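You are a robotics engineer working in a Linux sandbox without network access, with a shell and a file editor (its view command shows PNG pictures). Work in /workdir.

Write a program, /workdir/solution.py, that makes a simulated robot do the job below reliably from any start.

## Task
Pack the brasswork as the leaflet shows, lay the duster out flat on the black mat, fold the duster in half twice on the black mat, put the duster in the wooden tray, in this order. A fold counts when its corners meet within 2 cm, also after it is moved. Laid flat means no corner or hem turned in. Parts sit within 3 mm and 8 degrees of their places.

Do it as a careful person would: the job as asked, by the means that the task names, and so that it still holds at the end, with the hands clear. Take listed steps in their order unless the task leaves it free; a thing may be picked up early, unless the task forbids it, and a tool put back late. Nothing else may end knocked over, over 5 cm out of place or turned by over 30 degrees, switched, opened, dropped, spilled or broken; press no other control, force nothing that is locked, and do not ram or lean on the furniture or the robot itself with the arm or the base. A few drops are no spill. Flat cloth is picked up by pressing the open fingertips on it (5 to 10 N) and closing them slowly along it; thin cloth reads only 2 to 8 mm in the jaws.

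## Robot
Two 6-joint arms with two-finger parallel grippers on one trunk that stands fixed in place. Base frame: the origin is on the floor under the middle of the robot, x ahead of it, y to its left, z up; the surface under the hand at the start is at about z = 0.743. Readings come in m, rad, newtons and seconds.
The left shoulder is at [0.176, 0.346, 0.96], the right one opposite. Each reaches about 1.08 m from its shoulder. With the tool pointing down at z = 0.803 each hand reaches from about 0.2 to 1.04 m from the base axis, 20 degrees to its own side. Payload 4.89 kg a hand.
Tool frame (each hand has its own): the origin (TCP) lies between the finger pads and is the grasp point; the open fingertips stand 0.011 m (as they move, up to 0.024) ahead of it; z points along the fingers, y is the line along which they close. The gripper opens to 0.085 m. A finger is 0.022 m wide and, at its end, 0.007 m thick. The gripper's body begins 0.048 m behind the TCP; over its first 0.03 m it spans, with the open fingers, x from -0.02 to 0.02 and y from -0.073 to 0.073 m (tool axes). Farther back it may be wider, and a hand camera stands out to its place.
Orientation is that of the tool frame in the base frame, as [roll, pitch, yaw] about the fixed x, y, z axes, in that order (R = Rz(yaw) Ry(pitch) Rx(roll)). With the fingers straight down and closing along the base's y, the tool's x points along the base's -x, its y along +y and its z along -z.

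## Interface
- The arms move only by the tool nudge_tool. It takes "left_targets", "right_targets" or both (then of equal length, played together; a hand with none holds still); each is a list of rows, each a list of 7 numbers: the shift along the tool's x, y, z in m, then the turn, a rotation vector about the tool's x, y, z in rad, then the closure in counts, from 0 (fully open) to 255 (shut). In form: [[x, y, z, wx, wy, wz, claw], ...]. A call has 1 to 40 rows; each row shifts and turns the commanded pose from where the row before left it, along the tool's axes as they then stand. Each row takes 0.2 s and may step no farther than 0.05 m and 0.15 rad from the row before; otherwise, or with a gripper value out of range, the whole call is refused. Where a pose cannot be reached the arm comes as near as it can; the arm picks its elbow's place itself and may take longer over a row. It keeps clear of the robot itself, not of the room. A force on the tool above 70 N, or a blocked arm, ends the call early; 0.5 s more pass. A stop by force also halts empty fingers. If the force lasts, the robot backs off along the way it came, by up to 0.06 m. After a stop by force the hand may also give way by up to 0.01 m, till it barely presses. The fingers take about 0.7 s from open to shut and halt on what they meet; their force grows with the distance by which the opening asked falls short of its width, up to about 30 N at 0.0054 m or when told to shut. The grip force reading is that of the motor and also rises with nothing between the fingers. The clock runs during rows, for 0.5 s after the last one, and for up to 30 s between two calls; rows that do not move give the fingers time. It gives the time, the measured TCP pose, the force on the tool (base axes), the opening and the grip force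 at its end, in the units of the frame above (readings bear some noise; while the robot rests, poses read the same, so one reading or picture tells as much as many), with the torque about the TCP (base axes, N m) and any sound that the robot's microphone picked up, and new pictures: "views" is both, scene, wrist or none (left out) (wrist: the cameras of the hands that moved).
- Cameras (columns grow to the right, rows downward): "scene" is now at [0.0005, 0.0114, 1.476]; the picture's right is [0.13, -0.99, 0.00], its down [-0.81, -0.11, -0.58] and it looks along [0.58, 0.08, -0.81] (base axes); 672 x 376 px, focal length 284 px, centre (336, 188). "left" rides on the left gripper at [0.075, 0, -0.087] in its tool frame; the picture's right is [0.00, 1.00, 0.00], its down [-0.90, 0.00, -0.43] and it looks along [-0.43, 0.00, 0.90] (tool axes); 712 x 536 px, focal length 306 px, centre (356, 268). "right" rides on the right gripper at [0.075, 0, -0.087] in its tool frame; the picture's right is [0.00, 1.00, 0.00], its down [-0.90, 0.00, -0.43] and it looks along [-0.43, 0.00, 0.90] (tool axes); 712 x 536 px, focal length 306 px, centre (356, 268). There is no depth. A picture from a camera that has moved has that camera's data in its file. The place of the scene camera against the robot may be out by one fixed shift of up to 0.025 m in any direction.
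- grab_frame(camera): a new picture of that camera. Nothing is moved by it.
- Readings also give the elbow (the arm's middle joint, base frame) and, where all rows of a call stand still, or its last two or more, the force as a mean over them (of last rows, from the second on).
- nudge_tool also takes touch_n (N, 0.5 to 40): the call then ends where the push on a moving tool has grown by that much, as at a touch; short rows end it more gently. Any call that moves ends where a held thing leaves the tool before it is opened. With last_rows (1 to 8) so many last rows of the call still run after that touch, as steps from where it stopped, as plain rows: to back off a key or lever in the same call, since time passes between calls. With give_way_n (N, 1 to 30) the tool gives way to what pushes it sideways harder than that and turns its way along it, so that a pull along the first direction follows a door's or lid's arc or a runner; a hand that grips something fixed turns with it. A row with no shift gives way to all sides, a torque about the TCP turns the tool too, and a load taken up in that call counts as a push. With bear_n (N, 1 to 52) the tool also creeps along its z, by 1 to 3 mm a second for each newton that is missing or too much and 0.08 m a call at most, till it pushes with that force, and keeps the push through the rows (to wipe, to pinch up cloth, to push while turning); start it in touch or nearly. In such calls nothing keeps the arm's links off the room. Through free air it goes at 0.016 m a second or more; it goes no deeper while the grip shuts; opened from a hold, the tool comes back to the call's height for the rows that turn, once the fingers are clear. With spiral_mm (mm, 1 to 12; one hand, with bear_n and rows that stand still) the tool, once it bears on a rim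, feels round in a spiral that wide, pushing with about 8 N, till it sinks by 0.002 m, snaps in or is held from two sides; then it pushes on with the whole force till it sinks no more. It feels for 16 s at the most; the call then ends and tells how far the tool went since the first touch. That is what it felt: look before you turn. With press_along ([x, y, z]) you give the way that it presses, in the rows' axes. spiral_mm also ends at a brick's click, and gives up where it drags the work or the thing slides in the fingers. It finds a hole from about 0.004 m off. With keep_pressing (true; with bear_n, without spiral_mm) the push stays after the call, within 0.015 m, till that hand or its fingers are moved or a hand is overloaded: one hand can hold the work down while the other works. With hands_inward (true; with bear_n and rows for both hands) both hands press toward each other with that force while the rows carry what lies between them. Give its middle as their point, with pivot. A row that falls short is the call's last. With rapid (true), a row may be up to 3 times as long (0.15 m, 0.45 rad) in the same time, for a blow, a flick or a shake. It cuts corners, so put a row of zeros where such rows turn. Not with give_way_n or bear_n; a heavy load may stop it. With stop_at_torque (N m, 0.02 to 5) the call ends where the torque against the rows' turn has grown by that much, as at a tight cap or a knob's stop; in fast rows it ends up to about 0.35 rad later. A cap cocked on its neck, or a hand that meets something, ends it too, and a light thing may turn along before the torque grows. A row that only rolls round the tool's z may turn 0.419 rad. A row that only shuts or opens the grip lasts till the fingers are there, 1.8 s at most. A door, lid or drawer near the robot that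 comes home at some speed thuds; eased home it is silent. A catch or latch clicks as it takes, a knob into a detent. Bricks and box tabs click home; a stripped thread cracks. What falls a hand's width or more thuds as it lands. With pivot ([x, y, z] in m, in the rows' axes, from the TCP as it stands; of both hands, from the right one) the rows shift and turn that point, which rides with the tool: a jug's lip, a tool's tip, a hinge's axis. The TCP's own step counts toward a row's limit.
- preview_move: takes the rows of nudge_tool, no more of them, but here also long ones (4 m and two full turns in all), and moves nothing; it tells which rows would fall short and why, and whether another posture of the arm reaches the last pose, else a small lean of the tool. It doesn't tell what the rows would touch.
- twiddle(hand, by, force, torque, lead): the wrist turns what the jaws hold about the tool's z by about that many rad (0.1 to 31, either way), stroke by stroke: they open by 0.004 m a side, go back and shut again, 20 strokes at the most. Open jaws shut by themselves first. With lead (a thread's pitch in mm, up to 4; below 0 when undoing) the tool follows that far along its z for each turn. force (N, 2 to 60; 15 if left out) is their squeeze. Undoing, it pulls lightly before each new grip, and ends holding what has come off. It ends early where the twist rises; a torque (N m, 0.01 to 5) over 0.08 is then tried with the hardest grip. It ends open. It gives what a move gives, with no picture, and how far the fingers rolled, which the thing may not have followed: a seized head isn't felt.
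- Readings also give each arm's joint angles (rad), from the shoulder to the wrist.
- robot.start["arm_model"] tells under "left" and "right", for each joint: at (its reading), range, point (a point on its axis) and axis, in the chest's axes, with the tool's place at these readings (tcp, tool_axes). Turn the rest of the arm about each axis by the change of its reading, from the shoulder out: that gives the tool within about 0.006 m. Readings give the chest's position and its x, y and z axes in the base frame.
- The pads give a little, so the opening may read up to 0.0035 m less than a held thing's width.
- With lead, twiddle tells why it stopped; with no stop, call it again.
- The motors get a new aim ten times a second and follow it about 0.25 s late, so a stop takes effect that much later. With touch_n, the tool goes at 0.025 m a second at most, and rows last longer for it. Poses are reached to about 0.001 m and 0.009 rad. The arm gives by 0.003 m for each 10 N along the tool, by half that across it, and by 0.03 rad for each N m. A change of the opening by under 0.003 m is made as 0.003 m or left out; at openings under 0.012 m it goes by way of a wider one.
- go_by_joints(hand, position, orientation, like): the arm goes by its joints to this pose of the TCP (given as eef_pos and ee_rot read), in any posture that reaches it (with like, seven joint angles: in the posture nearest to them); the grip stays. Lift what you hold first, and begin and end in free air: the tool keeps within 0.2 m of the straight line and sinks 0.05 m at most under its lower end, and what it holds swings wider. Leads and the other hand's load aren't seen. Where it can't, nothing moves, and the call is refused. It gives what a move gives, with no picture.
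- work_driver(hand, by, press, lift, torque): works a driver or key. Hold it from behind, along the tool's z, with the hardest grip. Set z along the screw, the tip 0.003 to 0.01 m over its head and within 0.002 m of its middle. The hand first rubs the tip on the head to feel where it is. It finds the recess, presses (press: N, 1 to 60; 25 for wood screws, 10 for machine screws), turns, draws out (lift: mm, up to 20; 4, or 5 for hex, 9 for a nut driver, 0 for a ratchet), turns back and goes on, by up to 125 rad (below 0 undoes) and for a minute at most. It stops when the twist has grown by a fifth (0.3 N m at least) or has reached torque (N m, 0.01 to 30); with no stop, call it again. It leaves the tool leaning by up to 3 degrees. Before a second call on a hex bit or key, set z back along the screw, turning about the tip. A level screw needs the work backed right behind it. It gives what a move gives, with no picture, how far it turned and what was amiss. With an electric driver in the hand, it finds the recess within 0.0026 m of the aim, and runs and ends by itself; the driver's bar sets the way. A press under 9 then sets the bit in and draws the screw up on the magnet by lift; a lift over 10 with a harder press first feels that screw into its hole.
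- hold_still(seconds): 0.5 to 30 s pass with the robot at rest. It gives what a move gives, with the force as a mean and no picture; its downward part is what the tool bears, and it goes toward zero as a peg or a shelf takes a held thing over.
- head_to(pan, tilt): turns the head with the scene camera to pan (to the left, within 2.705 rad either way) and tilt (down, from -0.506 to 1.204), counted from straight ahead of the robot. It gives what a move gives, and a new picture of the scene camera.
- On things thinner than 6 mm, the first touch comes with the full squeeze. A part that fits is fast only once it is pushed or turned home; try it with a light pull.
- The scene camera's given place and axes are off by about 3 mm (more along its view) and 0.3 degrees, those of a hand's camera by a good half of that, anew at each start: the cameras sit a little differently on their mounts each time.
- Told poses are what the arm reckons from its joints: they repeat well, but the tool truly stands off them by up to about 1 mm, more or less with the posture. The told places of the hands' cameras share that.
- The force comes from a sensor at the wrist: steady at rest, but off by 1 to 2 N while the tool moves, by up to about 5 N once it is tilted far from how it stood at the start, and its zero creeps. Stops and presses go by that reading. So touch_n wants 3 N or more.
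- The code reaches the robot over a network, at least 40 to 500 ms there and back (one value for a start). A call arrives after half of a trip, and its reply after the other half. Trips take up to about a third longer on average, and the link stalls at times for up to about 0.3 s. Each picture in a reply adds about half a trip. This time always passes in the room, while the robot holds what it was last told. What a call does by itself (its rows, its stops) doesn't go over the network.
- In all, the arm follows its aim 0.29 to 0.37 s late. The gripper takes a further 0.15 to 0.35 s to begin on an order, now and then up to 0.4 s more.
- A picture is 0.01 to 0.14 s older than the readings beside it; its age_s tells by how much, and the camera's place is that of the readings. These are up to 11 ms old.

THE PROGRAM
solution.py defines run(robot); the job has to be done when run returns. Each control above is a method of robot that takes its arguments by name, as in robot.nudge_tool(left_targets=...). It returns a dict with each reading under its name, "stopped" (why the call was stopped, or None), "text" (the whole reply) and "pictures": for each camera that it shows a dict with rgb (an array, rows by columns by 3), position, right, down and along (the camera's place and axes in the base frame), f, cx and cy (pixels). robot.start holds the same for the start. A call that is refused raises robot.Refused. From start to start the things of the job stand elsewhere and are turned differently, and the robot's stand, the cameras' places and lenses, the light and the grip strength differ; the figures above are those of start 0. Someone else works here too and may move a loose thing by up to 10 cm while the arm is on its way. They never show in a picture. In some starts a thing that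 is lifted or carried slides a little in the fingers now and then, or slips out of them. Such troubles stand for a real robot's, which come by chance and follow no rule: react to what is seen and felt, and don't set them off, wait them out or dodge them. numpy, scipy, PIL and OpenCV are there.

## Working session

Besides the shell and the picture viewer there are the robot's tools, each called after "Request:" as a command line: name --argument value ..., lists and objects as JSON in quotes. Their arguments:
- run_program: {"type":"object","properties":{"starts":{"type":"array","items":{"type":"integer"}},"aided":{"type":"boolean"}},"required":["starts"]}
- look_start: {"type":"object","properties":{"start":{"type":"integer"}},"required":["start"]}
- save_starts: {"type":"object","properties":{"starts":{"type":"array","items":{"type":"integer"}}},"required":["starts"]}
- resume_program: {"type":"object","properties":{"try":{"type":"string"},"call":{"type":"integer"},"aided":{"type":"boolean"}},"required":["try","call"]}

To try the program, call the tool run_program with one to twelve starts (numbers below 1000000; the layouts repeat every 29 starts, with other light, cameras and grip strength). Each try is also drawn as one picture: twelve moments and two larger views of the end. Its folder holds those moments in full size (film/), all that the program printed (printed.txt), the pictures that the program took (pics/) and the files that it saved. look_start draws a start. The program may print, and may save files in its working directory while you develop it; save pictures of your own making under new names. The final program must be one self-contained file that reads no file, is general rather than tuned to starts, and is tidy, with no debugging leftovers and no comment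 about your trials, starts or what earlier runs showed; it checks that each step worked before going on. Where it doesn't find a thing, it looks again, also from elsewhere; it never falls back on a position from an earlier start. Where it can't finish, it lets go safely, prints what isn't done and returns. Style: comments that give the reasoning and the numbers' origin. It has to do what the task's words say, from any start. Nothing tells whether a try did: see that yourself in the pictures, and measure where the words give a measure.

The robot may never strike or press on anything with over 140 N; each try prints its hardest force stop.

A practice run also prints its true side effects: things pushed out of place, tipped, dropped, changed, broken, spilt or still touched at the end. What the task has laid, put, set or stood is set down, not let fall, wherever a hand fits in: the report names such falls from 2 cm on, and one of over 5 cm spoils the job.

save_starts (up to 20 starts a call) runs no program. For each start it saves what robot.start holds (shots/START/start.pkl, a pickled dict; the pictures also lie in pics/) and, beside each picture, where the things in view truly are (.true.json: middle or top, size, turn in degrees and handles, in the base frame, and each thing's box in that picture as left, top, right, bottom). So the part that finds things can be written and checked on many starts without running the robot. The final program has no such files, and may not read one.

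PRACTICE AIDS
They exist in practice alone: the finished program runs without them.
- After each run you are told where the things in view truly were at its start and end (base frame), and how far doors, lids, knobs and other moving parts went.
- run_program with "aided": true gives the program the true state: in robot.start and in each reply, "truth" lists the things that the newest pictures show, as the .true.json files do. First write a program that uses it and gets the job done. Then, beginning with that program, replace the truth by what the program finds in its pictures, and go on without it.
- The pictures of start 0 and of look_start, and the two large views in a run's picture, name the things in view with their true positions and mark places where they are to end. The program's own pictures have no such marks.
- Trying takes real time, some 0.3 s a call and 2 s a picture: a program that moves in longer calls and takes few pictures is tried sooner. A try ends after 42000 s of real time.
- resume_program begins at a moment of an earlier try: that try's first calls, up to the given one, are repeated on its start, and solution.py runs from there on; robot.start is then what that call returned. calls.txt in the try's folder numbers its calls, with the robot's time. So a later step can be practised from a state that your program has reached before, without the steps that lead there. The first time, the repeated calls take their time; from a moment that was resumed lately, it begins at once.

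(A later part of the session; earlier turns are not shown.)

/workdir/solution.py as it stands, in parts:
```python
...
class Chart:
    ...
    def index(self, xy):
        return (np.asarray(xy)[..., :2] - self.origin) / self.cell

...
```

View /tmp/m267.png

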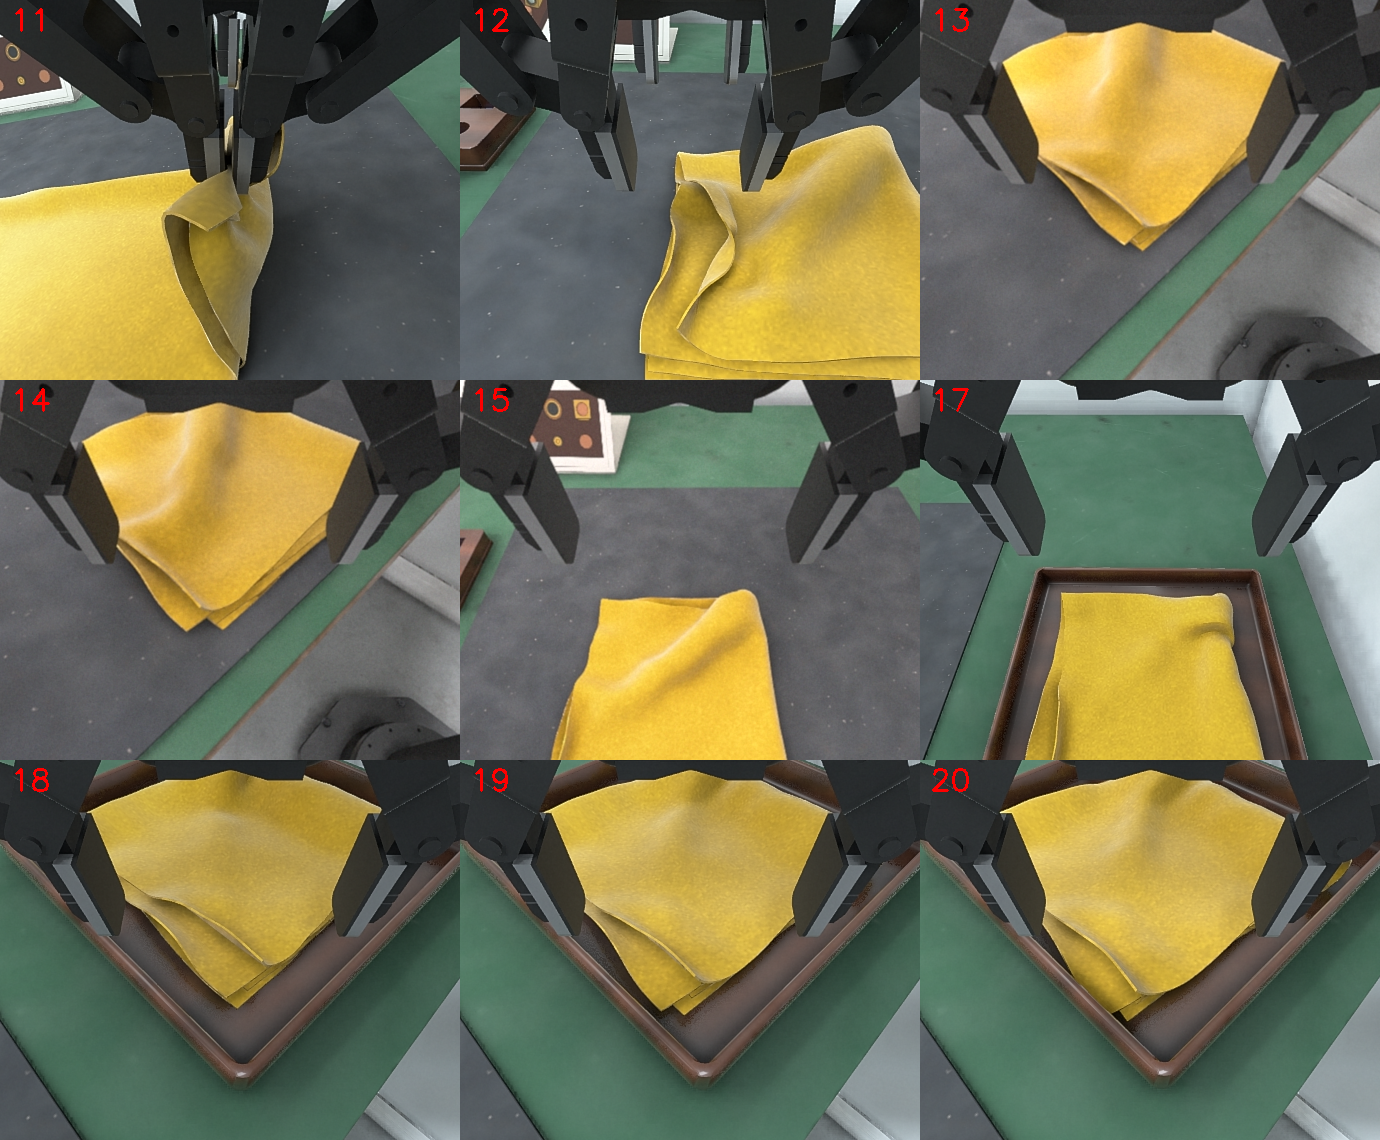

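View /tmp/m266.png

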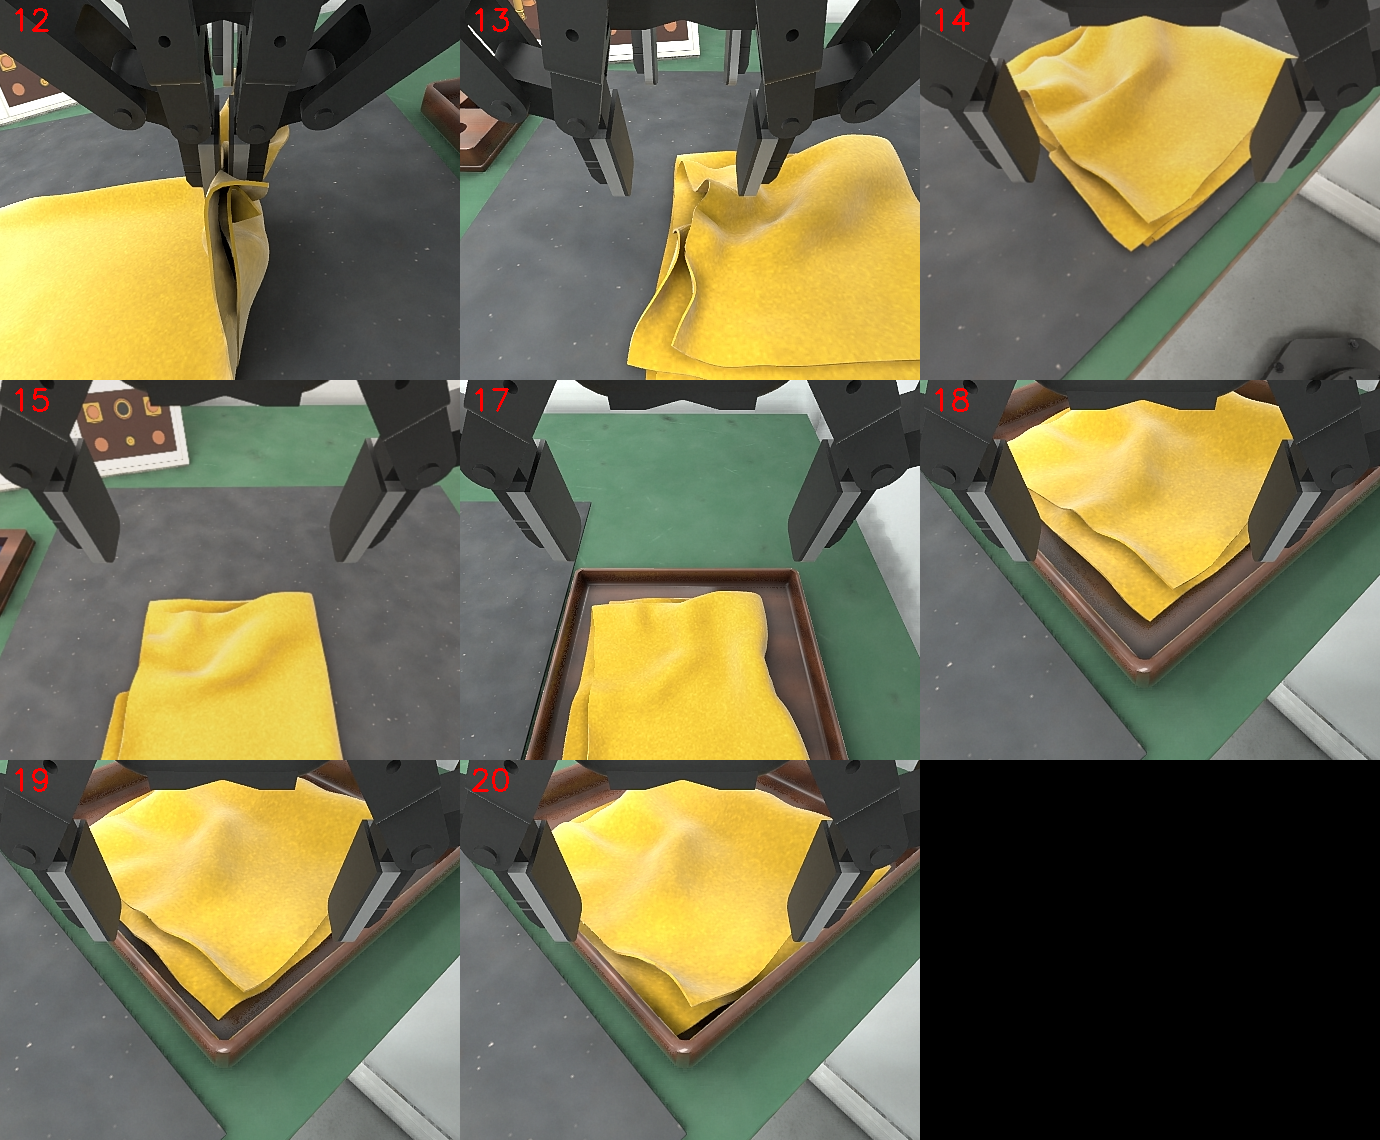

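View /tmp/m265.png

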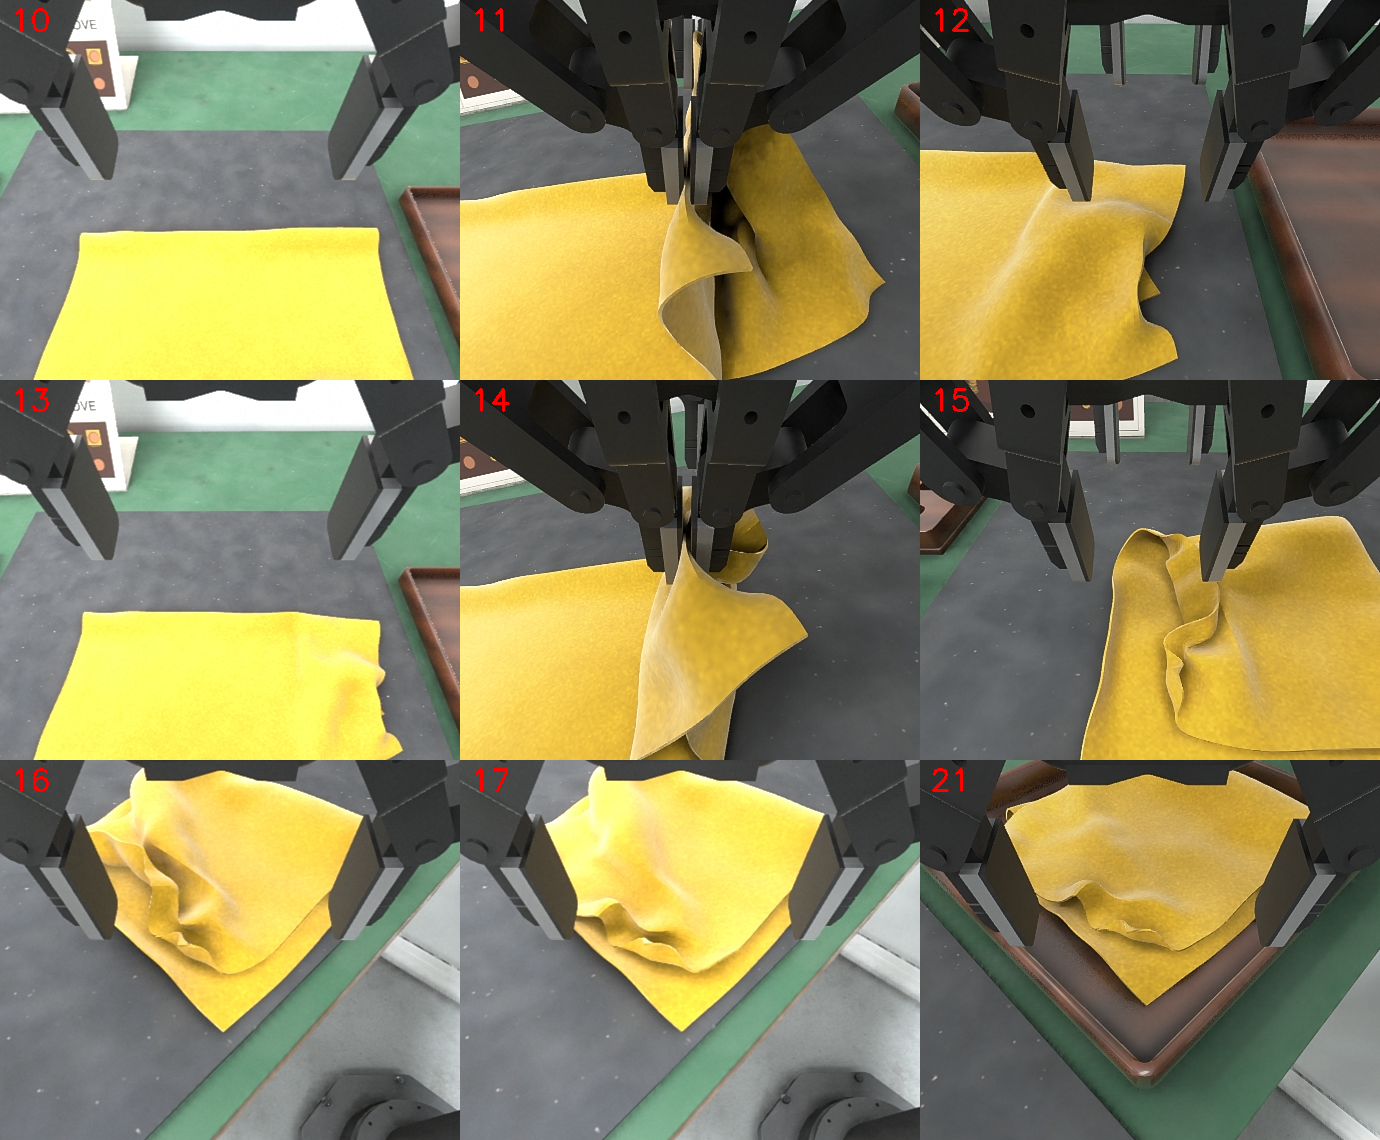

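```bash
cd /workdir && python dev/f2.py runs/02[4-9]* runs/03* 2>/dev/null | cut -c1-150
```

```text
024 108 st (-1,2) R n3 fy-2/-1 g3.2 fz6 | L n5 fy-1/-1 g2.3 fz7 False (62,-363)(34,-369)
024 110 st (-2,1) R n4 fy+0/+0 g6.5 fz8 | L n4 fy+0/+1 g3.6 fz7 True  (4,-11)(4,1)
024 111 st (0,0) R n3 fy+0/-2 g4.4 fz8 | L n3 fy+0/-3 g2.7 fz8 True  (-4,-11)(0,3)
024 113 st (-9,3) R n4 fy-2/-1 g3.7 fz2 | L n5 fy-1/+1 g11.6 fz1 True  (6,-5)(6,16)
024 t78 st (-5,2) R n5 fy+0/+0 g5.2 fz4 | L n5 fy+0/+0 g2.0 fz7 True  (7,-12)(6,2)
024 t87 st (-4,0) R n3 fy-1/+0 g3.2 fz2 | L n4 fy+0/+0 g2.4 fz9 True  (11,-13)(0,-2)
024 t88 st (-3,1) R n4 fy+0/+0 g2.9 fz8 | L n4 fy-3/-10 g2.4 fz7 True  (4,-23)(0,1)
024 t89 st (-2,1) R n3 fy-1/-5 g8.4 fz9 | L n5 fy+1/+1 g4.5 fz8 False (43,-367)(12,-382)
024 t90 st (-2,3) R n4 fy-4/-4 g4.3 fz2 | L n5 fy-3/+0 g2.9 fz8 True  (14,6)(3,3)
024 t93 st (-1,1) R n5 fy+0/-2 g2.9 fz2 | L n5 fy+0/+0 g2.9 fz5 True  (14,-15)(9,8)
024 t94 st (-8,0) R n5 fy-10/-9 g4.8 fz4 | L n1 fy-11/-10 g2.3 fz8 True  (-2,-2)(-13,-2)
024 t96 st (-5,1) R n3 fy-4/-3 g7.6 fz7 | L n4 fy-1/-1 g4.0 fz5 True  (12,-3)(1,7)
025 116 st (-4,0) R n5 fy-10/-9 g2.6 fz7 | L n5 fy-2/-3 g2.6 fz11 False (70,-352)(30,-379)
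025 117 st (-1,-2) R n4 fy-11/-1 g4.8 fz8 | L n5 fy+0/+0 g4.1 fz7 False (51,-361)(30,-376)
025 118 st (-3,1) R n4 fy+0/+0 g15.0 fz1 False (32,-368)(42,-367)
025 120 st (-3,3) R n4 fy+1/+0 g6.8 fz10 | L n1 fy-10/-9 g4.8 fz10 True  (10,4)(0,17)
025 121 st (-6,2) R n3 fy-12/-12 g4.8 fz0 | L n5 fy-4/-9 g4.3 fz8 True  (8,-3)(4,0)
025 124 st (-4,0) R n3 fy-4/+0 g4.1 fz23 | L n3 fy-5/-4 g3.5 fz8 True  (12,-17)(5,1)
025 126 st (-1,1) R n4 fy+0/-1 g7.2 fz7 | L n5 fy-2/-5 g3.2 fz9 True  (7,-4)(3,8)
025 127 st (1,0) R n4 fy+2/-1 g4.8 fz4 | L n5 fy-6/-9 g4.4 fz8 True  (-4,0)(-3,3)
025 128 st (-6,1) R n3 fy-1/-1 g3.2 fz1 | L n2 fy-10/-10 g3.6 fz8 True  (11,-16)(3,3)
025 129 st (-7,1) R n4 fy+1/+3 g7.7 fz8 | L n5 fy+0/-7 g2.0 fz8 True  (7,-9)(7,4)
025 130 st (-4,4) R n4 fy-3/-3 g5.2 fz18 | L n5 fy-1/+0 g3.2 fz5 True  (6,-10)(3,-1)
025 137 st (-1,2) R n3 fy-1/+0 g3.0 fz2 False (36,-368)(20,-365)
026 145 st (-13,10) R n4 fy-5/-5 g4.7 fz2 | L n5 fy+2/+1 g2.7 fz9 True  (19,2)(2,6)
026 148 st (-13,11) R n4 fy+0/+0 g2.9 fz1 | L n4 fy-6/-7 g3.6 fz9 True  (14,-1)(1,13)
026 150 st (-12,8) R n5 fy-1/+0 g4.8 fz0 | L n3 fy-4/+0 g3.2 fz6 True  (14,9)(1,4)
026 154 st (-8,10) R n3 fy-4/-5 g10.4 fz4 | L n3 fy-6/-7 g4.0 fz7 True  (4,-18)(4,3)
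026 156 st (-7,8) R n5 fy+0/-5 g4.8 fz17 | L n5 fy+1/+1 g4.0 fz8 True  (-1,8)(-7,11)
026 160 st (-9,11) R n4 fy-3/+0 g3.1 fz5 | L n5 fy-2/-2 g4.0 fz7 True  (21,12)(5,28)
026 164 st (-10,9) R n4 fy-5/+0 g4.5 fz47 | L n5 fy+1/-3 g2.0 fz6 True  (7,19)(-6,14)
026 165 st (-11,11) R n2 fy-1/-7 g3.7 fz3 | L n4 fy-7/+0 g3.7 fz6 True  (4,-4)(-1,14)
026 167 st (-5,8) R n5 fy+2/+0 g4.4 fz56 | L n3 fy-3/-2 g4.0 fz9 True  (13,32)(-1,29)
026 168 st  R n3 fy-5/-1 g9.5 fz2 | L n4 fy-3/+0 g2.7 fz6 True  
026 171 st (-12,7) R n5 fy+2/+0 g4.4 fz23 | L n5 fy+1/+2 g2.7 fz9 True  (16,8)(2,2)
026 173 st (-6,9) R n4 fy-1/-3 g3.0 fz1 | L n5 fy-6/-6 g2.2 fz10 True  (1,-12)(1,3)
027 175 st (-4,2) R n4 fy+0/+0 g8.7 fz10 | L n1 fy-13/-12 g2.7 fz8 True  (12,23)(0,17)
027 176 st (-3,7) R n5 fy+0/+0 g4.9 fz0 | L n4 fy+0/+0 g7.2 fz6 True  (11,17)(5,17)
027 178 st (-6,8) R n3 fy-1/-11 g5.1 fz7 | L n4 fy-1/+0 g3.2 fz9 True  (6,27)(-3,19)
027 180 st (0,5) R n4 fy-1/-1 g16.7 fz24 False (7,-379)(6,-378)
027 181 st (-2,7) R n4 fy+0/-1 g5.2 fz11 | L n3 fy-11/-10 g3.2 fz6 True  (0,-7)(2,8)
027 182 st (-4,7) R n4 fy-1/+3 g15.2 fz5 False (18,-376)(6,-374)
027 183 st (-7,8) R n4 fy-4/-1 g3.9 fz-1 | L n4 fy+0/+0 g6.3 fz5 True  (-2,-6)(-4,3)
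027 184 st (-3,8) R n3 fy-11/-14 g4.8 fz1 | L n5 fy+1/+0 g3.5 fz13 True  (18,9)(-4,0)
027 186 st (-6,8) R n5 fy-5/-8 g4.8 fz2 | L n5 fy+1/-2 g2.8 fz5 True  (26,9)(0,7)
027 187 st (-6,9) R n4 fy-2/-3 g4.8 fz8 | L n4 fy+1/-1 g3.2 fz8 True  (-5,-8)(-5,4)
027 197 st (-3,3) R n4 fy+0/+0 g4.7 fz7 | L n5 fy-3/-5 g3.7 fz9 True  (11,5)(-1,2)
027 198 st (-11,8) R n5 fy-3/-3 g4.8 fz4 | L n3 fy-9/-10 g3.1 fz7 True  (7,16)(2,8)
028 203 st (-8,7) R n4 fy+0/-1 g3.5 fz0 | L n4 fy-11/-10 g1.9 fz12 True  (3,21)(-2,13)
028 206 st (-6,6) R n5 fy+0/+1 g4.4 fz28 | L n4 fy-7/-8 g2.9 fz9 True  (26,-11)(1,1)
028 208 st (-6,3) R n4 fy+0/+0 g4.7 fz22 | L n4 fy-2/+0 g2.9 fz6 True  (0,-9)(0,-4)
028 214 st (-7,6) R n4 fy-1/-1 g4.9 fz1 | L n5 fy-8/-11 g6.5 fz9 True  (16,-1)(-1,3)
028 217 st (-7,5) R n4 fy+0/+0 g4.3 fz18 | L n3 fy-11/-11 g4.3 fz10 True  (-12,-11)(-10,2)
028 218 st (-15,10) R n4 fy+0/-1 g11.6 fz6 | L n4 fy-1/+0 g8.7 fz8 True  (61,40)(29,42)
028 219 st (-8,6) R n5 fy+1/+0 g5.6 fz1 | L n4 fy+0/+1 g6.1 fz8 True  (16,-15)(7,-4)
028 220 st (-5,5) R n1 fy-12/-12 g5.2 fz8 | L n5 fy-4/-5 g3.2 fz8 True  (-4,17)(-1,11)
028 222 st (-2,8) R n1 fy-14/-10 g7.7 fz5 | L n5 fy-2/-2 g9.0 fz8 True  (-5,-14)(-1,-3)
028 224 st (0,6) R n3 fy-11/-12 g4.7 fz6 | L n5 fy-6/-9 g3.2 fz8 True  (84,31)(35,31)
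028 229 st (-7,-5) R n4 fy+1/-1 g4.0 fz7 | L n5 fy+0/-8 g2.2 fz7 True  (10,-2)(3,10)
028 231 st (-1,6) R n4 fy-4/-1 g5.2 fz3 | L n4 fy-1/+0 g3.2 fz9 True  (4,-13)(3,-6)
034 244 st (-9,6) R n5 fy+0/+0 g3.2 fz18 | L n5 fy-12/-10 g2.2 fz9 True  (58,-68)(19,-59)
034 245 st (-1,5) R n4 fy+0/+4 g3.8 fz4 | L n4 fy+0/+0 g2.9 fz7 True  (4,-14)(1,-5)
034 246 st (-11,7) R n4 fy+0/-4 g4.5 fz3 | L n5 fy+1/+0 g3.6 fz10 True  (12,-3)(0,4)
034 247 st (-8,6) R n4 fy-9/-13 g6.1 fz1 | L n5 fy+0/+0 g0.0 fz10 False (7,-373)(-5,-373)
034 248 st (-9,6) R n4 fy-3/+0 g5.3 fz15 | L n4 fy-7/-10 g2.6 fz9 True  (11,-15)(3,-4)
034 249 st (-11,7) R n3 fy-6/-11 g5.0 fz1 | L n4 fy-5/-9 g4.3 fz9 True  (13,-16)(1,-7)
034 250 st (-4,6) R n4 fy-3/-3 g4.7 fz4 | L n3 fy-10/-5 g3.7 fz10 True  (3,-9)(-3,1)
034 251 st (-6,8) R n4 fy+2/+1 g4.3 fz19 | L n4 fy-8/-10 g2.9 fz10 True  (10,-11)(0,-6)
034 252 st (-8,5) R n5 fy+1/+0 g4.8 fz3 | L n5 fy+1/+0 g2.7 fz9 True  (15,-9)(3,1)
034 253 st (-2,7) R n1 fy-13/-13 g4.0 fz0 | L n4 fy-10/-12 g6.5 fz9 True  (10,-13)(10,13)
034 254 st (-5,6) R n5 fy+3/+3 g3.2 fz9 | L n5 fy+0/-9 g2.4 fz7 False (63,-365)(19,-375)
034 255 st (-5,8) R n4 fy+0/+0 g4.5 fz18 | L n4 fy+0/+0 g3.9 fz7 True  (7,-14)(1,-4)
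035 256 st (-5,7) R n2 fy-13/-2 g6.3 fz4 | L n2 fy-6/-10 g7.3 fz8 True  (3,-7)(-1,3)
035 257 st (-10,6) R n2 fy-10/-12 g4.4 fz12 | L n2 fy-7/-9 g3.6 fz12 True  (16,-4)(4,6)
035 258 st (-7,9) R n2 fy-11/-9 g4.3 fz1 | L n2 fy-8/-6 g4.8 fz8 True  (4,-9)(-3,-4)
035 259 st (-6,10) R n2 fy-8/-9 g4.4 fz3 | L n2 fy-7/-10 g3.6 fz10 True  (4,-10)(-3,1)
035 260 st (-7,9) R n2 fy-9/-7 g4.3 fz1 | L n2 fy-9/-11 g2.9 fz8 True  (9,-5)(1,5)
035 261 st (-8,7) R n2 fy-8/+0 g6.1 fz29 | L n2 fy-9/-10 g3.2 fz10 True  (7,-8)(-1,1)
035 262 st (-6,9) R n2 fy-7/-3 g4.1 fz23 | L n2 fy-7/-10 g6.8 fz10 True  (6,-10)(-4,0)
035 263 st (-8,8) R n2 fy-9/+0 g5.3 fz36 | L n2 fy-9/-10 g2.8 fz7 True  (11,-9)(3,-4)
035 264 st (-4,10) R n2 fy-9/-3 g4.6 fz3 | L n2 fy-10/-10 g6.5 fz9 True  (2,-8)(-2,-5)
035 265 st (-5,7) R n2 fy-9/-10 g3.3 fz8 | L n2 fy-10/-9 g2.0 fz9 False (58,-366)(22,-375)
035 266 st (-7,4) R n2 fy-1/-11 g3.2 fz2 | L n2 fy-11/+0 g2.3 fz1 True  (10,-13)(5,9)
035 267 st (-4,7) R n2 fy-2/-10 g3.1 fz25 | L n2 fy-13/-12 g4.8 fz10 True  (17,-15)(8,2)
```

```bash
cd /workdir && ls runs | cut -c1-3 | uniq -c | tr '\n' ' '; echo; for r in $(ls runs | cut -c1-3 | uniq); do d=$(ls -d runs/${r}* | head -1); echo "$r: $(grep -hE 'QUARTER =|pitch=\(|def fold' $d/solution.py | cut -c1-150 | tr '\n' '|')"; done; wc -l dev/e*.py
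```

```text
      1 002       1 004       1 005       1 006       2 007       8 008       1 009      12 010       3 011       4 012       1 013      12 014       1 015      12 016      12 017      12 018      12 019      12 020      12 021       1 022      12 023      12 024      12 025      12 026      12 027      12 028       1 029       1 030      12 031       1 032       1 033      12 034      12 035 
002: 
004: 
005: 
006: 
007: 
008: 
009: 
010: 
011: 
012: 
013: 
014:     def fold(self, outline, pairs, layers):|
015:     def fold(self, outline, pairs, layers):|
016:     def fold(self, outline, pairs, layers):|
017:     def fold(self, outline, pairs, layers):|
018:     def fold(self, outline, pairs, layers):|
019:     def fold(self, outline, pairs, layers):|
020:     def fold(self, outline, pairs, layers):|
021:     def fold(self, outline, pairs, layers):|
022:     def fold(self, outline, pairs, layers):|
023:     def fold(self, outline, pairs, layers):|
024:     def fold(self, outline, pairs, layers):|
025:     def fold(self, outline, pairs, layers):|
026:     def fold(self, outline, pairs, layers):|
027:     def fold(self, outline, pairs, layers):|    def fold_in_half(self, flat):|    def fold_in_quarters(self, half):|
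028:     def fold(self, outline, pairs, layers):|    def fold_in_half(self, flat):|    def fold_in_quarters(self, half):|
029:     def fold(self, outline, pairs, layers):|    def fold_in_half(self, flat):|    def fold_in_quarters(self, half):|
030:     def fold(self, outline, pairs, layers):|    def fold_in_half(self, flat):|    def fold_in_quarters(self, half):|
031:             pitch=(0.0, 0.0), arc=0.085, gap=0.035, stagger=0.007)|QUARTER = Fold(DOUBLE, ((NEAR_RIGHT, NEAR_LEFT), (FAR_RIGHT, FAR_LEFT)), along=(0.06, 0.025), short=(0.003, 0.003),|               pitch=(0.32, -0.26), arc=0.11, gap=0.045, stagger=0.0)|    def fold(self, outline, fold):|    def fold_in_half(self, flat):|    def fold_in_quarters(self, half):|
032:             pitch=(0.0, 0.0), arc=0.085, gap=0.035, stagger=0.007)|QUARTER = Fold(DOUBLE, ((NEAR_RIGHT, NEAR_LEFT), (FAR_RIGHT, FAR_LEFT)), along=(0.06, 0.025), short=(0.003, 0.003),|               pitch=(0.32, -0.26), arc=0.11, gap=0.045, stagger=0.0)|    def fold(self, outline, fold):|    def fold_in_half(self, flat):|    def fold_in_quarters(self, half):|
033:             pitch=(0.0, 0.0), arc=0.085, gap=0.035, stagger=0.007)|QUARTER = Fold(DOUBLE, ((NEAR_RIGHT, NEAR_LEFT), (FAR_RIGHT, FAR_LEFT)), along=(0.06, 0.025), short=(0.003, 0.003),|               pitch=(0.32, -0.26), arc=0.11, gap=0.045, stagger=0.0)|    def fold(self, outline, fold):|    def fold_in_half(self, flat):|    def fold_in_quarters(self, half):|
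034:             pitch=(0.0, 0.0), arc=0.085, gap=0.035, stagger=0.007)|QUARTER = Fold(DOUBLE, ((NEAR_RIGHT, NEAR_LEFT), (FAR_RIGHT, FAR_LEFT)), along=(0.06, 0.025), short=(0.003, 0.003),|               pitch=(0.32, -0.26), arc=0.11, gap=0.045, stagger=0.0)|    def fold(self, outline, fold):|    def fold_in_half(self, flat):|    def fold_in_quarters(self, half):|
035:             short=(0.008, 0.001), pitch=(0.0, 0.0), arc=0.085, low=0.01, gap=0.035, stagger=0.007)|QUARTER = Fold(DOUBLE, ((NEAR_RIGHT, NEAR_LEFT), (FAR_RIGHT, FAR_LEFT)), along=(0.06, 0.025), deeper=(0.0, 0.005),|               short=(-0.002, -0.002), pitch=(0.32, -0.26), arc=0.11, low=0.014, gap=0.045, stagger=0.0)|    def fold(self, outline, fold):|    def fold_in_half(self, flat):|    def fold_in_quarters(self, half):|
   26 dev/e1.py
   37 dev/e10.py
   38 dev/e11.py
   24 dev/e12.py
   16 dev/e13.py
    4 dev/e2.py
   27 dev/e3.py
   17 dev/e4.py
   29 dev/e5.py
    8 dev/e6.py
   34 dev/e7.py
   35 dev/e8.py
   34 dev/e9.py
   16 dev/endc.py
  345 totalgrep: runs/002_start1/solution.py: No such file or directory
```

```bash
cd /workdir && cat src/a_core.py
```

```text
"""Packs the brasswork, lays the duster flat on the mat, folds it twice and puts it in the tray.

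Lengths are in metres in the base frame, unless a table says millimetres. Where things stand is
found in the wrist cameras' pictures; only their shapes, colours and heights are built in.
"""
from dataclasses import dataclass, replace
from itertools import product

import cv2
import numpy as np
from scipy.optimize import minimize
from scipy.spatial.transform import Rotation

LEFT, RIGHT = "left", "right"
UP = np.array([0.0, 0.0, 1.0])
BENCH_Z = 0.740  # the bench's top
MAT_Z = 0.743    # the mat is 3 mm thick


class Trouble(Exception):
    """A step could not be done."""


def unit(vector):
    return np.asarray(vector, float) / max(np.linalg.norm(vector), 1e-12)


def at(xy, z):
    return np.array([xy[0], xy[1], z], float)


def bearing(vector):
    return float(np.arctan2(vector[1], vector[0]))


def toward(angle):
    return np.array([np.cos(angle), np.sin(angle)])


def wrap(angle, period=2 * np.pi):
    return (angle + period / 2) % period - period / 2


def ramp(value, low, high):
    return np.clip((value - low) / (high - low), 0, 1)


def spin(yaw):
    return Rotation.from_rotvec(UP * yaw)


def turned(xy, angle):
    return np.asarray(xy) @ spin(angle).as_matrix()[:2, :2].T


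# ------------------------------------------------------------------------------------ the arms

FINGERS_DOWN = Rotation.from_matrix(np.diag([-1.0, 1.0, -1.0]))
FULL_GAP = 0.085
CAMERA = np.array([0.075, 0.0, -0.087])  # the wrist camera's place in the tool's frame
# From robot.start["arm_model"]: each arm swings about an upright axis, the hand hangs 0.134 m
# inward of the arm's plane, and the last joint turns 3.05 rad either way (less a margin here).
ARM_AXIS = {LEFT: np.array([0.06, 0.42]), RIGHT: np.array([0.06, -0.42])}
HAND_OFFSET = {LEFT: 0.134, RIGHT: -0.134}
SHOULDER_Z = 0.96
WRIST_RANGE = 3.0


def down(yaw=0.0, pitch=0.0):
    """Fingers down and closing along y, tipped forward by pitch, then turned by yaw."""
    return spin(yaw) * Rotation.from_euler("y", -pitch) * FINGERS_DOWN


def heading(hand, position):
    """The yaw at which the last joint is in the middle of its range."""
    reach = np.asarray(position)[:2] - ARM_AXIS[hand]
    return bearing(reach) + np.arcsin(HAND_OFFSET[hand] / max(np.linalg.norm(reach), 0.15))


def reachable_yaw(hand, position, yaw):
    middle = heading(hand, position)
    return middle + np.clip(wrap(yaw - middle), -WRIST_RANGE, WRIST_RANGE)


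def spare_reach(hand, position, rotation):
    """How far the arm is from its limits. Upper arm and forearm are 0.816 m together; from their
    end a 0.1 m link leads to the tool's axis, 0.242 m behind the TCP. With that wrist nearer than
    0.285 m to the arm's axis, a low hand folds the arm against the robot's body."""
    pointing = rotation.apply(UP)
    wrist = position - 0.242 * pointing
    forward = at(toward(heading(hand, wrist)), 0)
    end = wrist - 0.1 * unit(np.cross(pointing, np.cross(UP, forward))) - at(ARM_AXIS[hand], SHOULDER_Z)
    return min(0.816 - np.hypot(end @ forward, end[2]), np.linalg.norm(wrist[:2] - ARM_AXIS[hand]) - 0.285)


def tip_length(gap):
    """How far the fingertips stand ahead of the TCP: they swing on arcs, 11 mm open to 24 shut."""
    return float(np.interp(gap, [0.0, 0.03, 0.05, 0.07, FULL_GAP], [0.0245, 0.024, 0.022, 0.017, 0.011]))


def fingertip(rotation, gap, side):
    """From the TCP to the lowest corner of one pad's end; side is -1 or 1 along the tool's y."""
    low = np.clip(-rotation.apply([1, 0, 0])[2] / 0.1, -1, 1)
    return rotation.apply([0.011 * low, side * gap / 2, tip_length(gap)])


def closure(gap):
    return float(np.clip(255 * (1 - gap / FULL_GAP), 0, 255))


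def between(hand, start, end, step, turn_step):
    """Poses from start to end, one for each row, turning the way that the last joint allows."""
    yaws, leans = [], []
    for position, rotation in (start, end):
        turn = rotation * FINGERS_DOWN.inv()
        middle = heading(hand, position)
        yaws.append(middle + wrap(2 * np.arctan2(*turn.as_quat()[2:]) - middle))
        leans.append(spin(-yaws[-1]) * turn)
    tip = (leans[0].inv() * leans[1]).as_rotvec()
    angle = abs(yaws[1] - yaws[0]) + np.linalg.norm(tip)
    rows = max(np.linalg.norm(end[0] - start[0]) / step, angle / turn_step)

    def pose(share):
        return (start[0] + share * (end[0] - start[0]),
                spin(yaws[0] + share * (yaws[1] - yaws[0])) * leans[0]
                * Rotation.from_rotvec(share * tip) * FINGERS_DOWN)
    return pose, max(1, int(np.ceil(rows)))


class Arms:
    """Moves the hands to poses of the base frame and keeps the newest readings."""

    def __init__(self, robot):
        self.robot = robot
        self.state = dict(robot.start)
        self.claw = {hand: closure(self.gap(hand)) for hand in (LEFT, RIGHT)}
        self.camera_error = {hand: np.zeros(3) for hand in (LEFT, RIGHT)}

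    def position(self, hand):
        return np.array(self.state[hand + "_eef_pos"])

    def rotation(self, hand):
        return Rotation.from_euler("xyz", self.state[hand + "_ee_rot"])

    def gap(self, hand):
        return self.state[hand + "_finger_gap"]

    def downward(self, hand):
        """Straight down, in the tool's axes."""
        return [float(v) for v in self.rotation(hand).inv().apply(-UP)]

    def send(self, rows, **options):
        """Plays {hand: rows}; returns why that was stopped, or None."""
        count = len(next(iter(rows.values())))
        for first in range(0, count, 40):
            targets = {hand + "_targets": [[float(v) for v in row] for row in own[first:first + 40]]
                       for hand, own in rows.items()}
            self.state.update(self.robot.nudge_tool(**targets, **options))
            if self.state["stopped"]:
                break
        return self.state["stopped"]

    def rows(self, routes, step, turn_step=0.14):
        """Rows for {hand: [(position, rotation or None), ...]}; the hands pass their poses together.
        A row may shift 0.05 m and turn 0.15 rad."""
        last = {hand: (self.position(hand), self.rotation(hand)) for hand in routes}
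        rows = {hand: [] for hand in routes}
        for poses in zip(*routes.values()):
            legs = {hand: between(hand, last[hand], (np.asarray(p, float), last[hand][1] if r is None else r),
                                  step, turn_step)
                    for hand, (p, r) in zip(routes, poses)}
            count = max(own for _, own in legs.values())
            for hand, (pose, _) in legs.items():
                for index in range(1, count + 1):
                    (p0, r0), last[hand] = last[hand], pose(index / count)
                    shift, turn = r0.inv().apply(last[hand][0] - p0), r0.inv() * last[hand][1]
                    rows[hand].append([*shift, *turn.as_rotvec(), self.claw[hand]])
        return rows

    def move(self, routes, step=0.045, rest=0, **options):
        """Follows the routes, then rests for so many rows; returns what went amiss, or None."""
        rows = self.rows(routes, step)
        for hand in rows:
            rows[hand] += [[0] * 6 + [self.claw[hand]]] * rest
        stopped = self.send(rows, **options)
        # A row out of reach ends the call without a stop; under bear_n the height is the robot's affair.
        axes = 2 if "bear_n" in options else 3
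        short = any(np.linalg.norm((self.position(hand) - route[-1][0])[:axes]) > 0.008
                    for hand, route in routes.items())
        return stopped or ("out of reach" if short else None)

    def can(self, routes):
        """Whether the arms could follow these routes to their ends."""
        targets = {hand + "_targets": [[float(v) for v in row] for row in own]
                   for hand, own in self.rows(routes, 0.2, 0.45).items()}
        return "fall short" not in self.robot.preview_move(**targets)["text"]

    def go(self, hand, position, rotation=None, **options):
        return self.move({hand: [(position, rotation)]}, **options)

    def shift(self, offsets, **options):
        return self.move({hand: [(self.position(hand) + offset, None)] for hand, offset in offsets.items()}, **options)

    def travel(self, hand, position, rotation, height, **options):
        """Up to the given height, across, and down to the pose."""
        here = self.position(hand)
        route = [(at(here, height), None)] if here[2] < height - 0.003 else []
        route.append((at(position, max(height, position[2])), rotation))
        if position[2] < height:
            route.append((position, rotation))
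        return self.move({hand: route}, **options)

    def withdraw(self, goals, height):
        """Up to the given height and on to {hand: pose}. Where a hand is hemmed in by the other arm
        or by the body, it first steps to its own side or forward."""
        for forward, aside in ((0, 0), (0, 0.05), (0.06, 0), (0.06, 0.1), (-0.05, 0.05)):
            routes = {}
            for hand, goal in goals.items():
                step = [forward, aside * np.sign(ARM_AXIS[hand][1]), 0.02 * bool(forward or aside)]
                first = self.position(hand) + step
                routes[hand] = [(first, None), (at(first, max(first[2], height)), None), goal]
            if self.can(routes):
                return self.move(routes, rest=2)
        return "out of reach"

    def grip(self, hands, gap, rows=1, **options):
        """Sets the opening; over several rows it changes evenly."""
        plan = {hand: [[0] * 6 + [claw] for claw in np.linspace(self.claw[hand], closure(gap), rows + 1)[1:]]
                for hand in hands}
        self.claw.update({hand: closure(gap) for hand in hands})
        return self.send(plan, **options)

    def look(self, hand):
        picture = self.robot.grab_frame(camera=hand)["pictures"][hand]
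        return View(picture, self.rotation(hand).apply(self.camera_error[hand]))
```

```bash
cd /workdir && for r in 008 009 010 011 012 013; do d=$(ls -d runs/${r}* | head -1); echo "== $d"; grep -nE "^def |^    def " $d/solution.py | tail -12 | tr -s ' ' | cut -c1-90 | tr '\n' ';'; echo; done; python - <<'E'
import re,glob
for D in sorted(glob.glob('runs/02[4-8]*')+glob.glob('runs/03[45]*')):
    try: L=open(D+'/log.txt').read().split('\n')
    except: continue
    if 'FOLD1' not in L: continue
    k=L.index('FOLD1'); takes=[]; last=None; lifted=None
    for l in L[k:]:
        if l.startswith('TAKE'): takes.append(re.findall(r'gap ([\d.]+)',last)[-1])
        if 'nudge' in l:
            last=l
            if len(takes)==2 and lifted is None: lifted=re.findall(r'gap ([\d.]+)',l)
        if l.startswith('FOLD '): break
    if lifted and len(lifted)==2: print(D[-3:],'R %.1f>%.1f L %.1f>%.1f'%tuple(1000*float(x) for x in (takes[0],lifted[1],takes[1],lifted[0])),l[5:10],end='  |  ')
E
```

```text
== runs/008_start0
51: def thing(s, name):;53: def corners(s, tag=''):;61:def unit(v): return np.asarray(v, float) / np.linalg.norm(v);62:def rel(b, d, step=0.03, **kw):;64:def look(b, m, tag='look'):;67:def slide(b, ways, tilt=0.0, f=7, step=0.02):;82:def lay(b):;107:def pinch(b, spots, gap=0.085, f=8, n=14, shift=None, pics=False, parts=1):;130:def keep(b, ways, **kw):;135:def lay_down(b, hs, d, hang=0.19, tilt=0.8):;149:def run(robot):;162:def run(robot):;
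== runs/009_start0
51: def thing(s, name):;53: def corners(s, tag=''):;61:def unit(v): return np.asarray(v, float) / np.linalg.norm(v);62:def rel(b, d, step=0.03, **kw):;64:def look(b, m, tag='look'):;67:def slide(b, ways, tilt=0.0, f=7, step=0.02):;82:def lay(b):;107:def pinch(b, spots, gap=0.085, f=8, n=14, shift=None, pics=False, parts=1):;130:def keep(b, ways, **kw):;135:def lay_down(b, hs, d, hang=0.19, tilt=0.8):;149:def run(robot):;168:def run(robot):;
== runs/010_start30
53: def corners(s, tag=''):;61:def unit(v): return np.asarray(v, float) / np.linalg.norm(v);62:def rel(b, d, step=0.03, **kw):;64:def look(b, m, tag='look'):;67:def slide(b, ways, tilt=0.0, f=7, step=0.02):;82:def lay(b):;107:def pinch(b, spots, gap=0.085, f=8, n=14, shift=None, pics=False, parts=1):;130:def keep(b, ways, **kw):;135:def lay_down(b, hs, d, hang=0.19, tilt=0.8):;149:def run(robot):;151: def shot(name):;175:def run(robot):;
== runs/011_start30
700: def pose_for(self, held, foot, rotation):;705: def carry_height(self, start, end):;720: def held_look(self, view, held):;727: def insert(self, held, index):;758: def __init__(s, robot):;760: def __getattr__(s, name):;779:def true(name): return [t for t in (TRUTH['now'] or []) if t['name'] == name];780:def fmt(v):;794:def watch(owner, *names, after=None):;801:def logged(main):;802: def run(robot):;814:def run(robot):;
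== runs/012_start31
705: def carry_height(self, start, end):;720: def held_look(self, view, held):;727: def insert(self, held, index):;758: def __init__(s, robot):;760: def __getattr__(s, name):;779:def true(name): return [t for t in (TRUTH['now'] or []) if t['name'] == name];780:def fmt(v):;794:def watch(owner, *names, after=None):;801:def logged(main):;802: def run(robot):;814:def run(robot):;816: def shot(name, h=RIGHT):;
== runs/013_start0
727: def insert(self, held, index):;758: def __init__(s, robot):;760: def __getattr__(s, name):;779:def true(name): return [t for t in (TRUTH['now'] or []) if t['name'] == name];780:def fmt(v):;794:def watch(owner, *names, after=None):;801:def logged(main):;802: def run(robot):;813:def corners(tag, robot=None, cam='scene'):;818:def edge_pose(inner, inward, gap, drop, flip):;825:def edge_grasp(arms, spots, n=12, f=6):;849:def run(robot):;
108 R 3.2>2.3 L 2.3>2.3 False  |  110 R 6.5>4.8 L 3.6>3.2 True   |  111 R 4.4>4.4 L 2.7>2.7 True   |  113 R 3.7>3.7 L 11.6>11.6 True   |  t78 R 5.2>5.2 L 2.0>2.0 True   |  t87 R 3.2>3.2 L 2.4>1.9 True   |  t88 R 2.9>2.4 L 2.4>2.4 True   |  t89 R 8.4>2.5 L 4.5>2.8 False  |  t90 R 4.3>4.3 L 2.9>2.9 True   |  t93 R 2.9>2.9 L 2.9>2.9 True   |  t94 R 4.8>4.4 L 2.3>2.3 True   |  t96 R 7.6>4.8 L 4.0>3.2 True   |  116 R 2.6>2.3 L 2.6>2.3 False  |  117 R 4.8>2.4 L 4.1>3.6 False  |  120 R 6.8>3.2 L 4.8>3.6 True   |  121 R 4.8>4.8 L 4.3>3.6 True   |  124 R 4.1>3.5 L 3.5>3.2 True   |  126 R 7.2>3.2 L 3.2>2.8 True   |  127 R 4.8>4.8 L 4.4>3.6 True   |  128 R 3.2>3.2 L 3.6>3.2 True   |  129 R 7.7>5.6 L 2.0>2.0 True   |  130 R 5.2>4.8 L 3.2>2.7 True   |  145 R 4.7>4.7 L 2.7>2.7 True   |  148 R 2.9>2.9 L 3.6>3.6 True   |  150 R 4.8>4.8 L 3.2>3.2 True   |  154 R 10.4>8.0 L 4.0>4.0 True   |  156 R 4.8>4.8 L 4.0>2.8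 True   |  160 R 3.1>2.8 L 4.0>4.0 True   |  164 R 4.5>4.5 L 2.0>2.0 True   |  165 R 3.7>3.7 L 3.7>3.7 True   |  167 R 4.4>4.4 L 4.0>2.8 True   |  168 R 9.5>2.7 L 2.7>2.7 True   |  171 R 4.4>4.4 L 2.7>2.7 True   |  173 R 3.0>3.0 L 2.2>2.2 True   |  175 R 8.7>5.3 L 2.7>2.7 True   |  176 R 4.9>4.9 L 7.2>6.5 True   |  178 R 5.1>4.3 L 3.2>2.7 True   |  181 R 5.2>4.3 L 3.2>3.2 True   |  183 R 3.9>3.9 L 6.3>2.7 True   |  184 R 4.8>4.8 L 3.5>3.2 True   |  186 R 4.8>4.3 L 2.8>2.8 True   |  187 R 4.8>4.4 L 3.2>3.2 True   |  197 R 4.7>4.3 L 3.7>3.1 True   |  198 R 4.8>4.8 L 3.1>3.1 True   |  203 R 3.5>3.5 L 1.9>1.9 True   |  206 R 4.4>4.4 L 2.9>2.9 True   |  208 R 4.7>4.7 L 2.9>2.3 True   |  214 R 4.9>4.9 L 6.5>2.4 True   |  217 R 4.3>4.1 L 4.3>2.9 True   |  218 R 11.6>4.7 L 8.7>8.7 True   |  219 R 5.6>5.1 L 6.1>3.2 True   |  220 R 5.2>4.0 L 3.2>2.8 True   |  222 R 7.7>3.8 L 9.0>9.0 True   |  224 R 4.7>4.3 L 3.2>2.9 True   |  229 R 4.0>4.0 L 2.2>2.2 True   |  231 R 5.2>5.2 L 3.2>2.8 True   |  244 R 3.2>3.2 L 2.2>2.2 True   |  245 R 3.8>3.8 L 2.9>2.9 True   |  246 R 4.5>3.9 L 3.6>3.6 True   |  247 R 6.1>6.1 L 0.0>0.0 False  |  248 R 5.3>5.0 L 2.6>2.6 True   |  249 R 5.0>5.0 L 4.3>3.3 True   |  250 R 4.7>4.3 L 3.7>3.1 True   |  251 R 4.3>4.3 L 2.9>2.5 True   |  252 R 4.8>4.4 L 2.7>2.7 True   |  253 R 4.0>4.0 L 6.5>3.2 True   |  254 R 3.2>2.9 L 2.4>2.4 False  |  255 R 4.5>4.5 L 3.9>3.6 True   |  256 R 6.3>4.6 L 7.3>3.2 True   |  257 R 4.4>4.4 L 3.6>3.2 True   |  258 R 4.3>4.3 L 4.8>3.1 True   |  259 R 4.4>4.4 L 3.6>3.2 True   |  260 R 4.3>4.3 L 2.9>2.4 True   |  261 R 6.1>5.1 L 3.2>3.2 True   |  262 R 4.1>4.1 L 6.8>2.7 True   |  263 R 5.3>5.3 L 2.8>2.8 True   |  264 R 4.6>4.6 L 6.5>2.7 True   |  265 R 3.3>2.4 L 2.0>2.0 False  |  266 R 3.2>3.2 L 2.3>2.3 True   |  267 R 3.1>3.1 L 4.8>2.5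 True   |  
```

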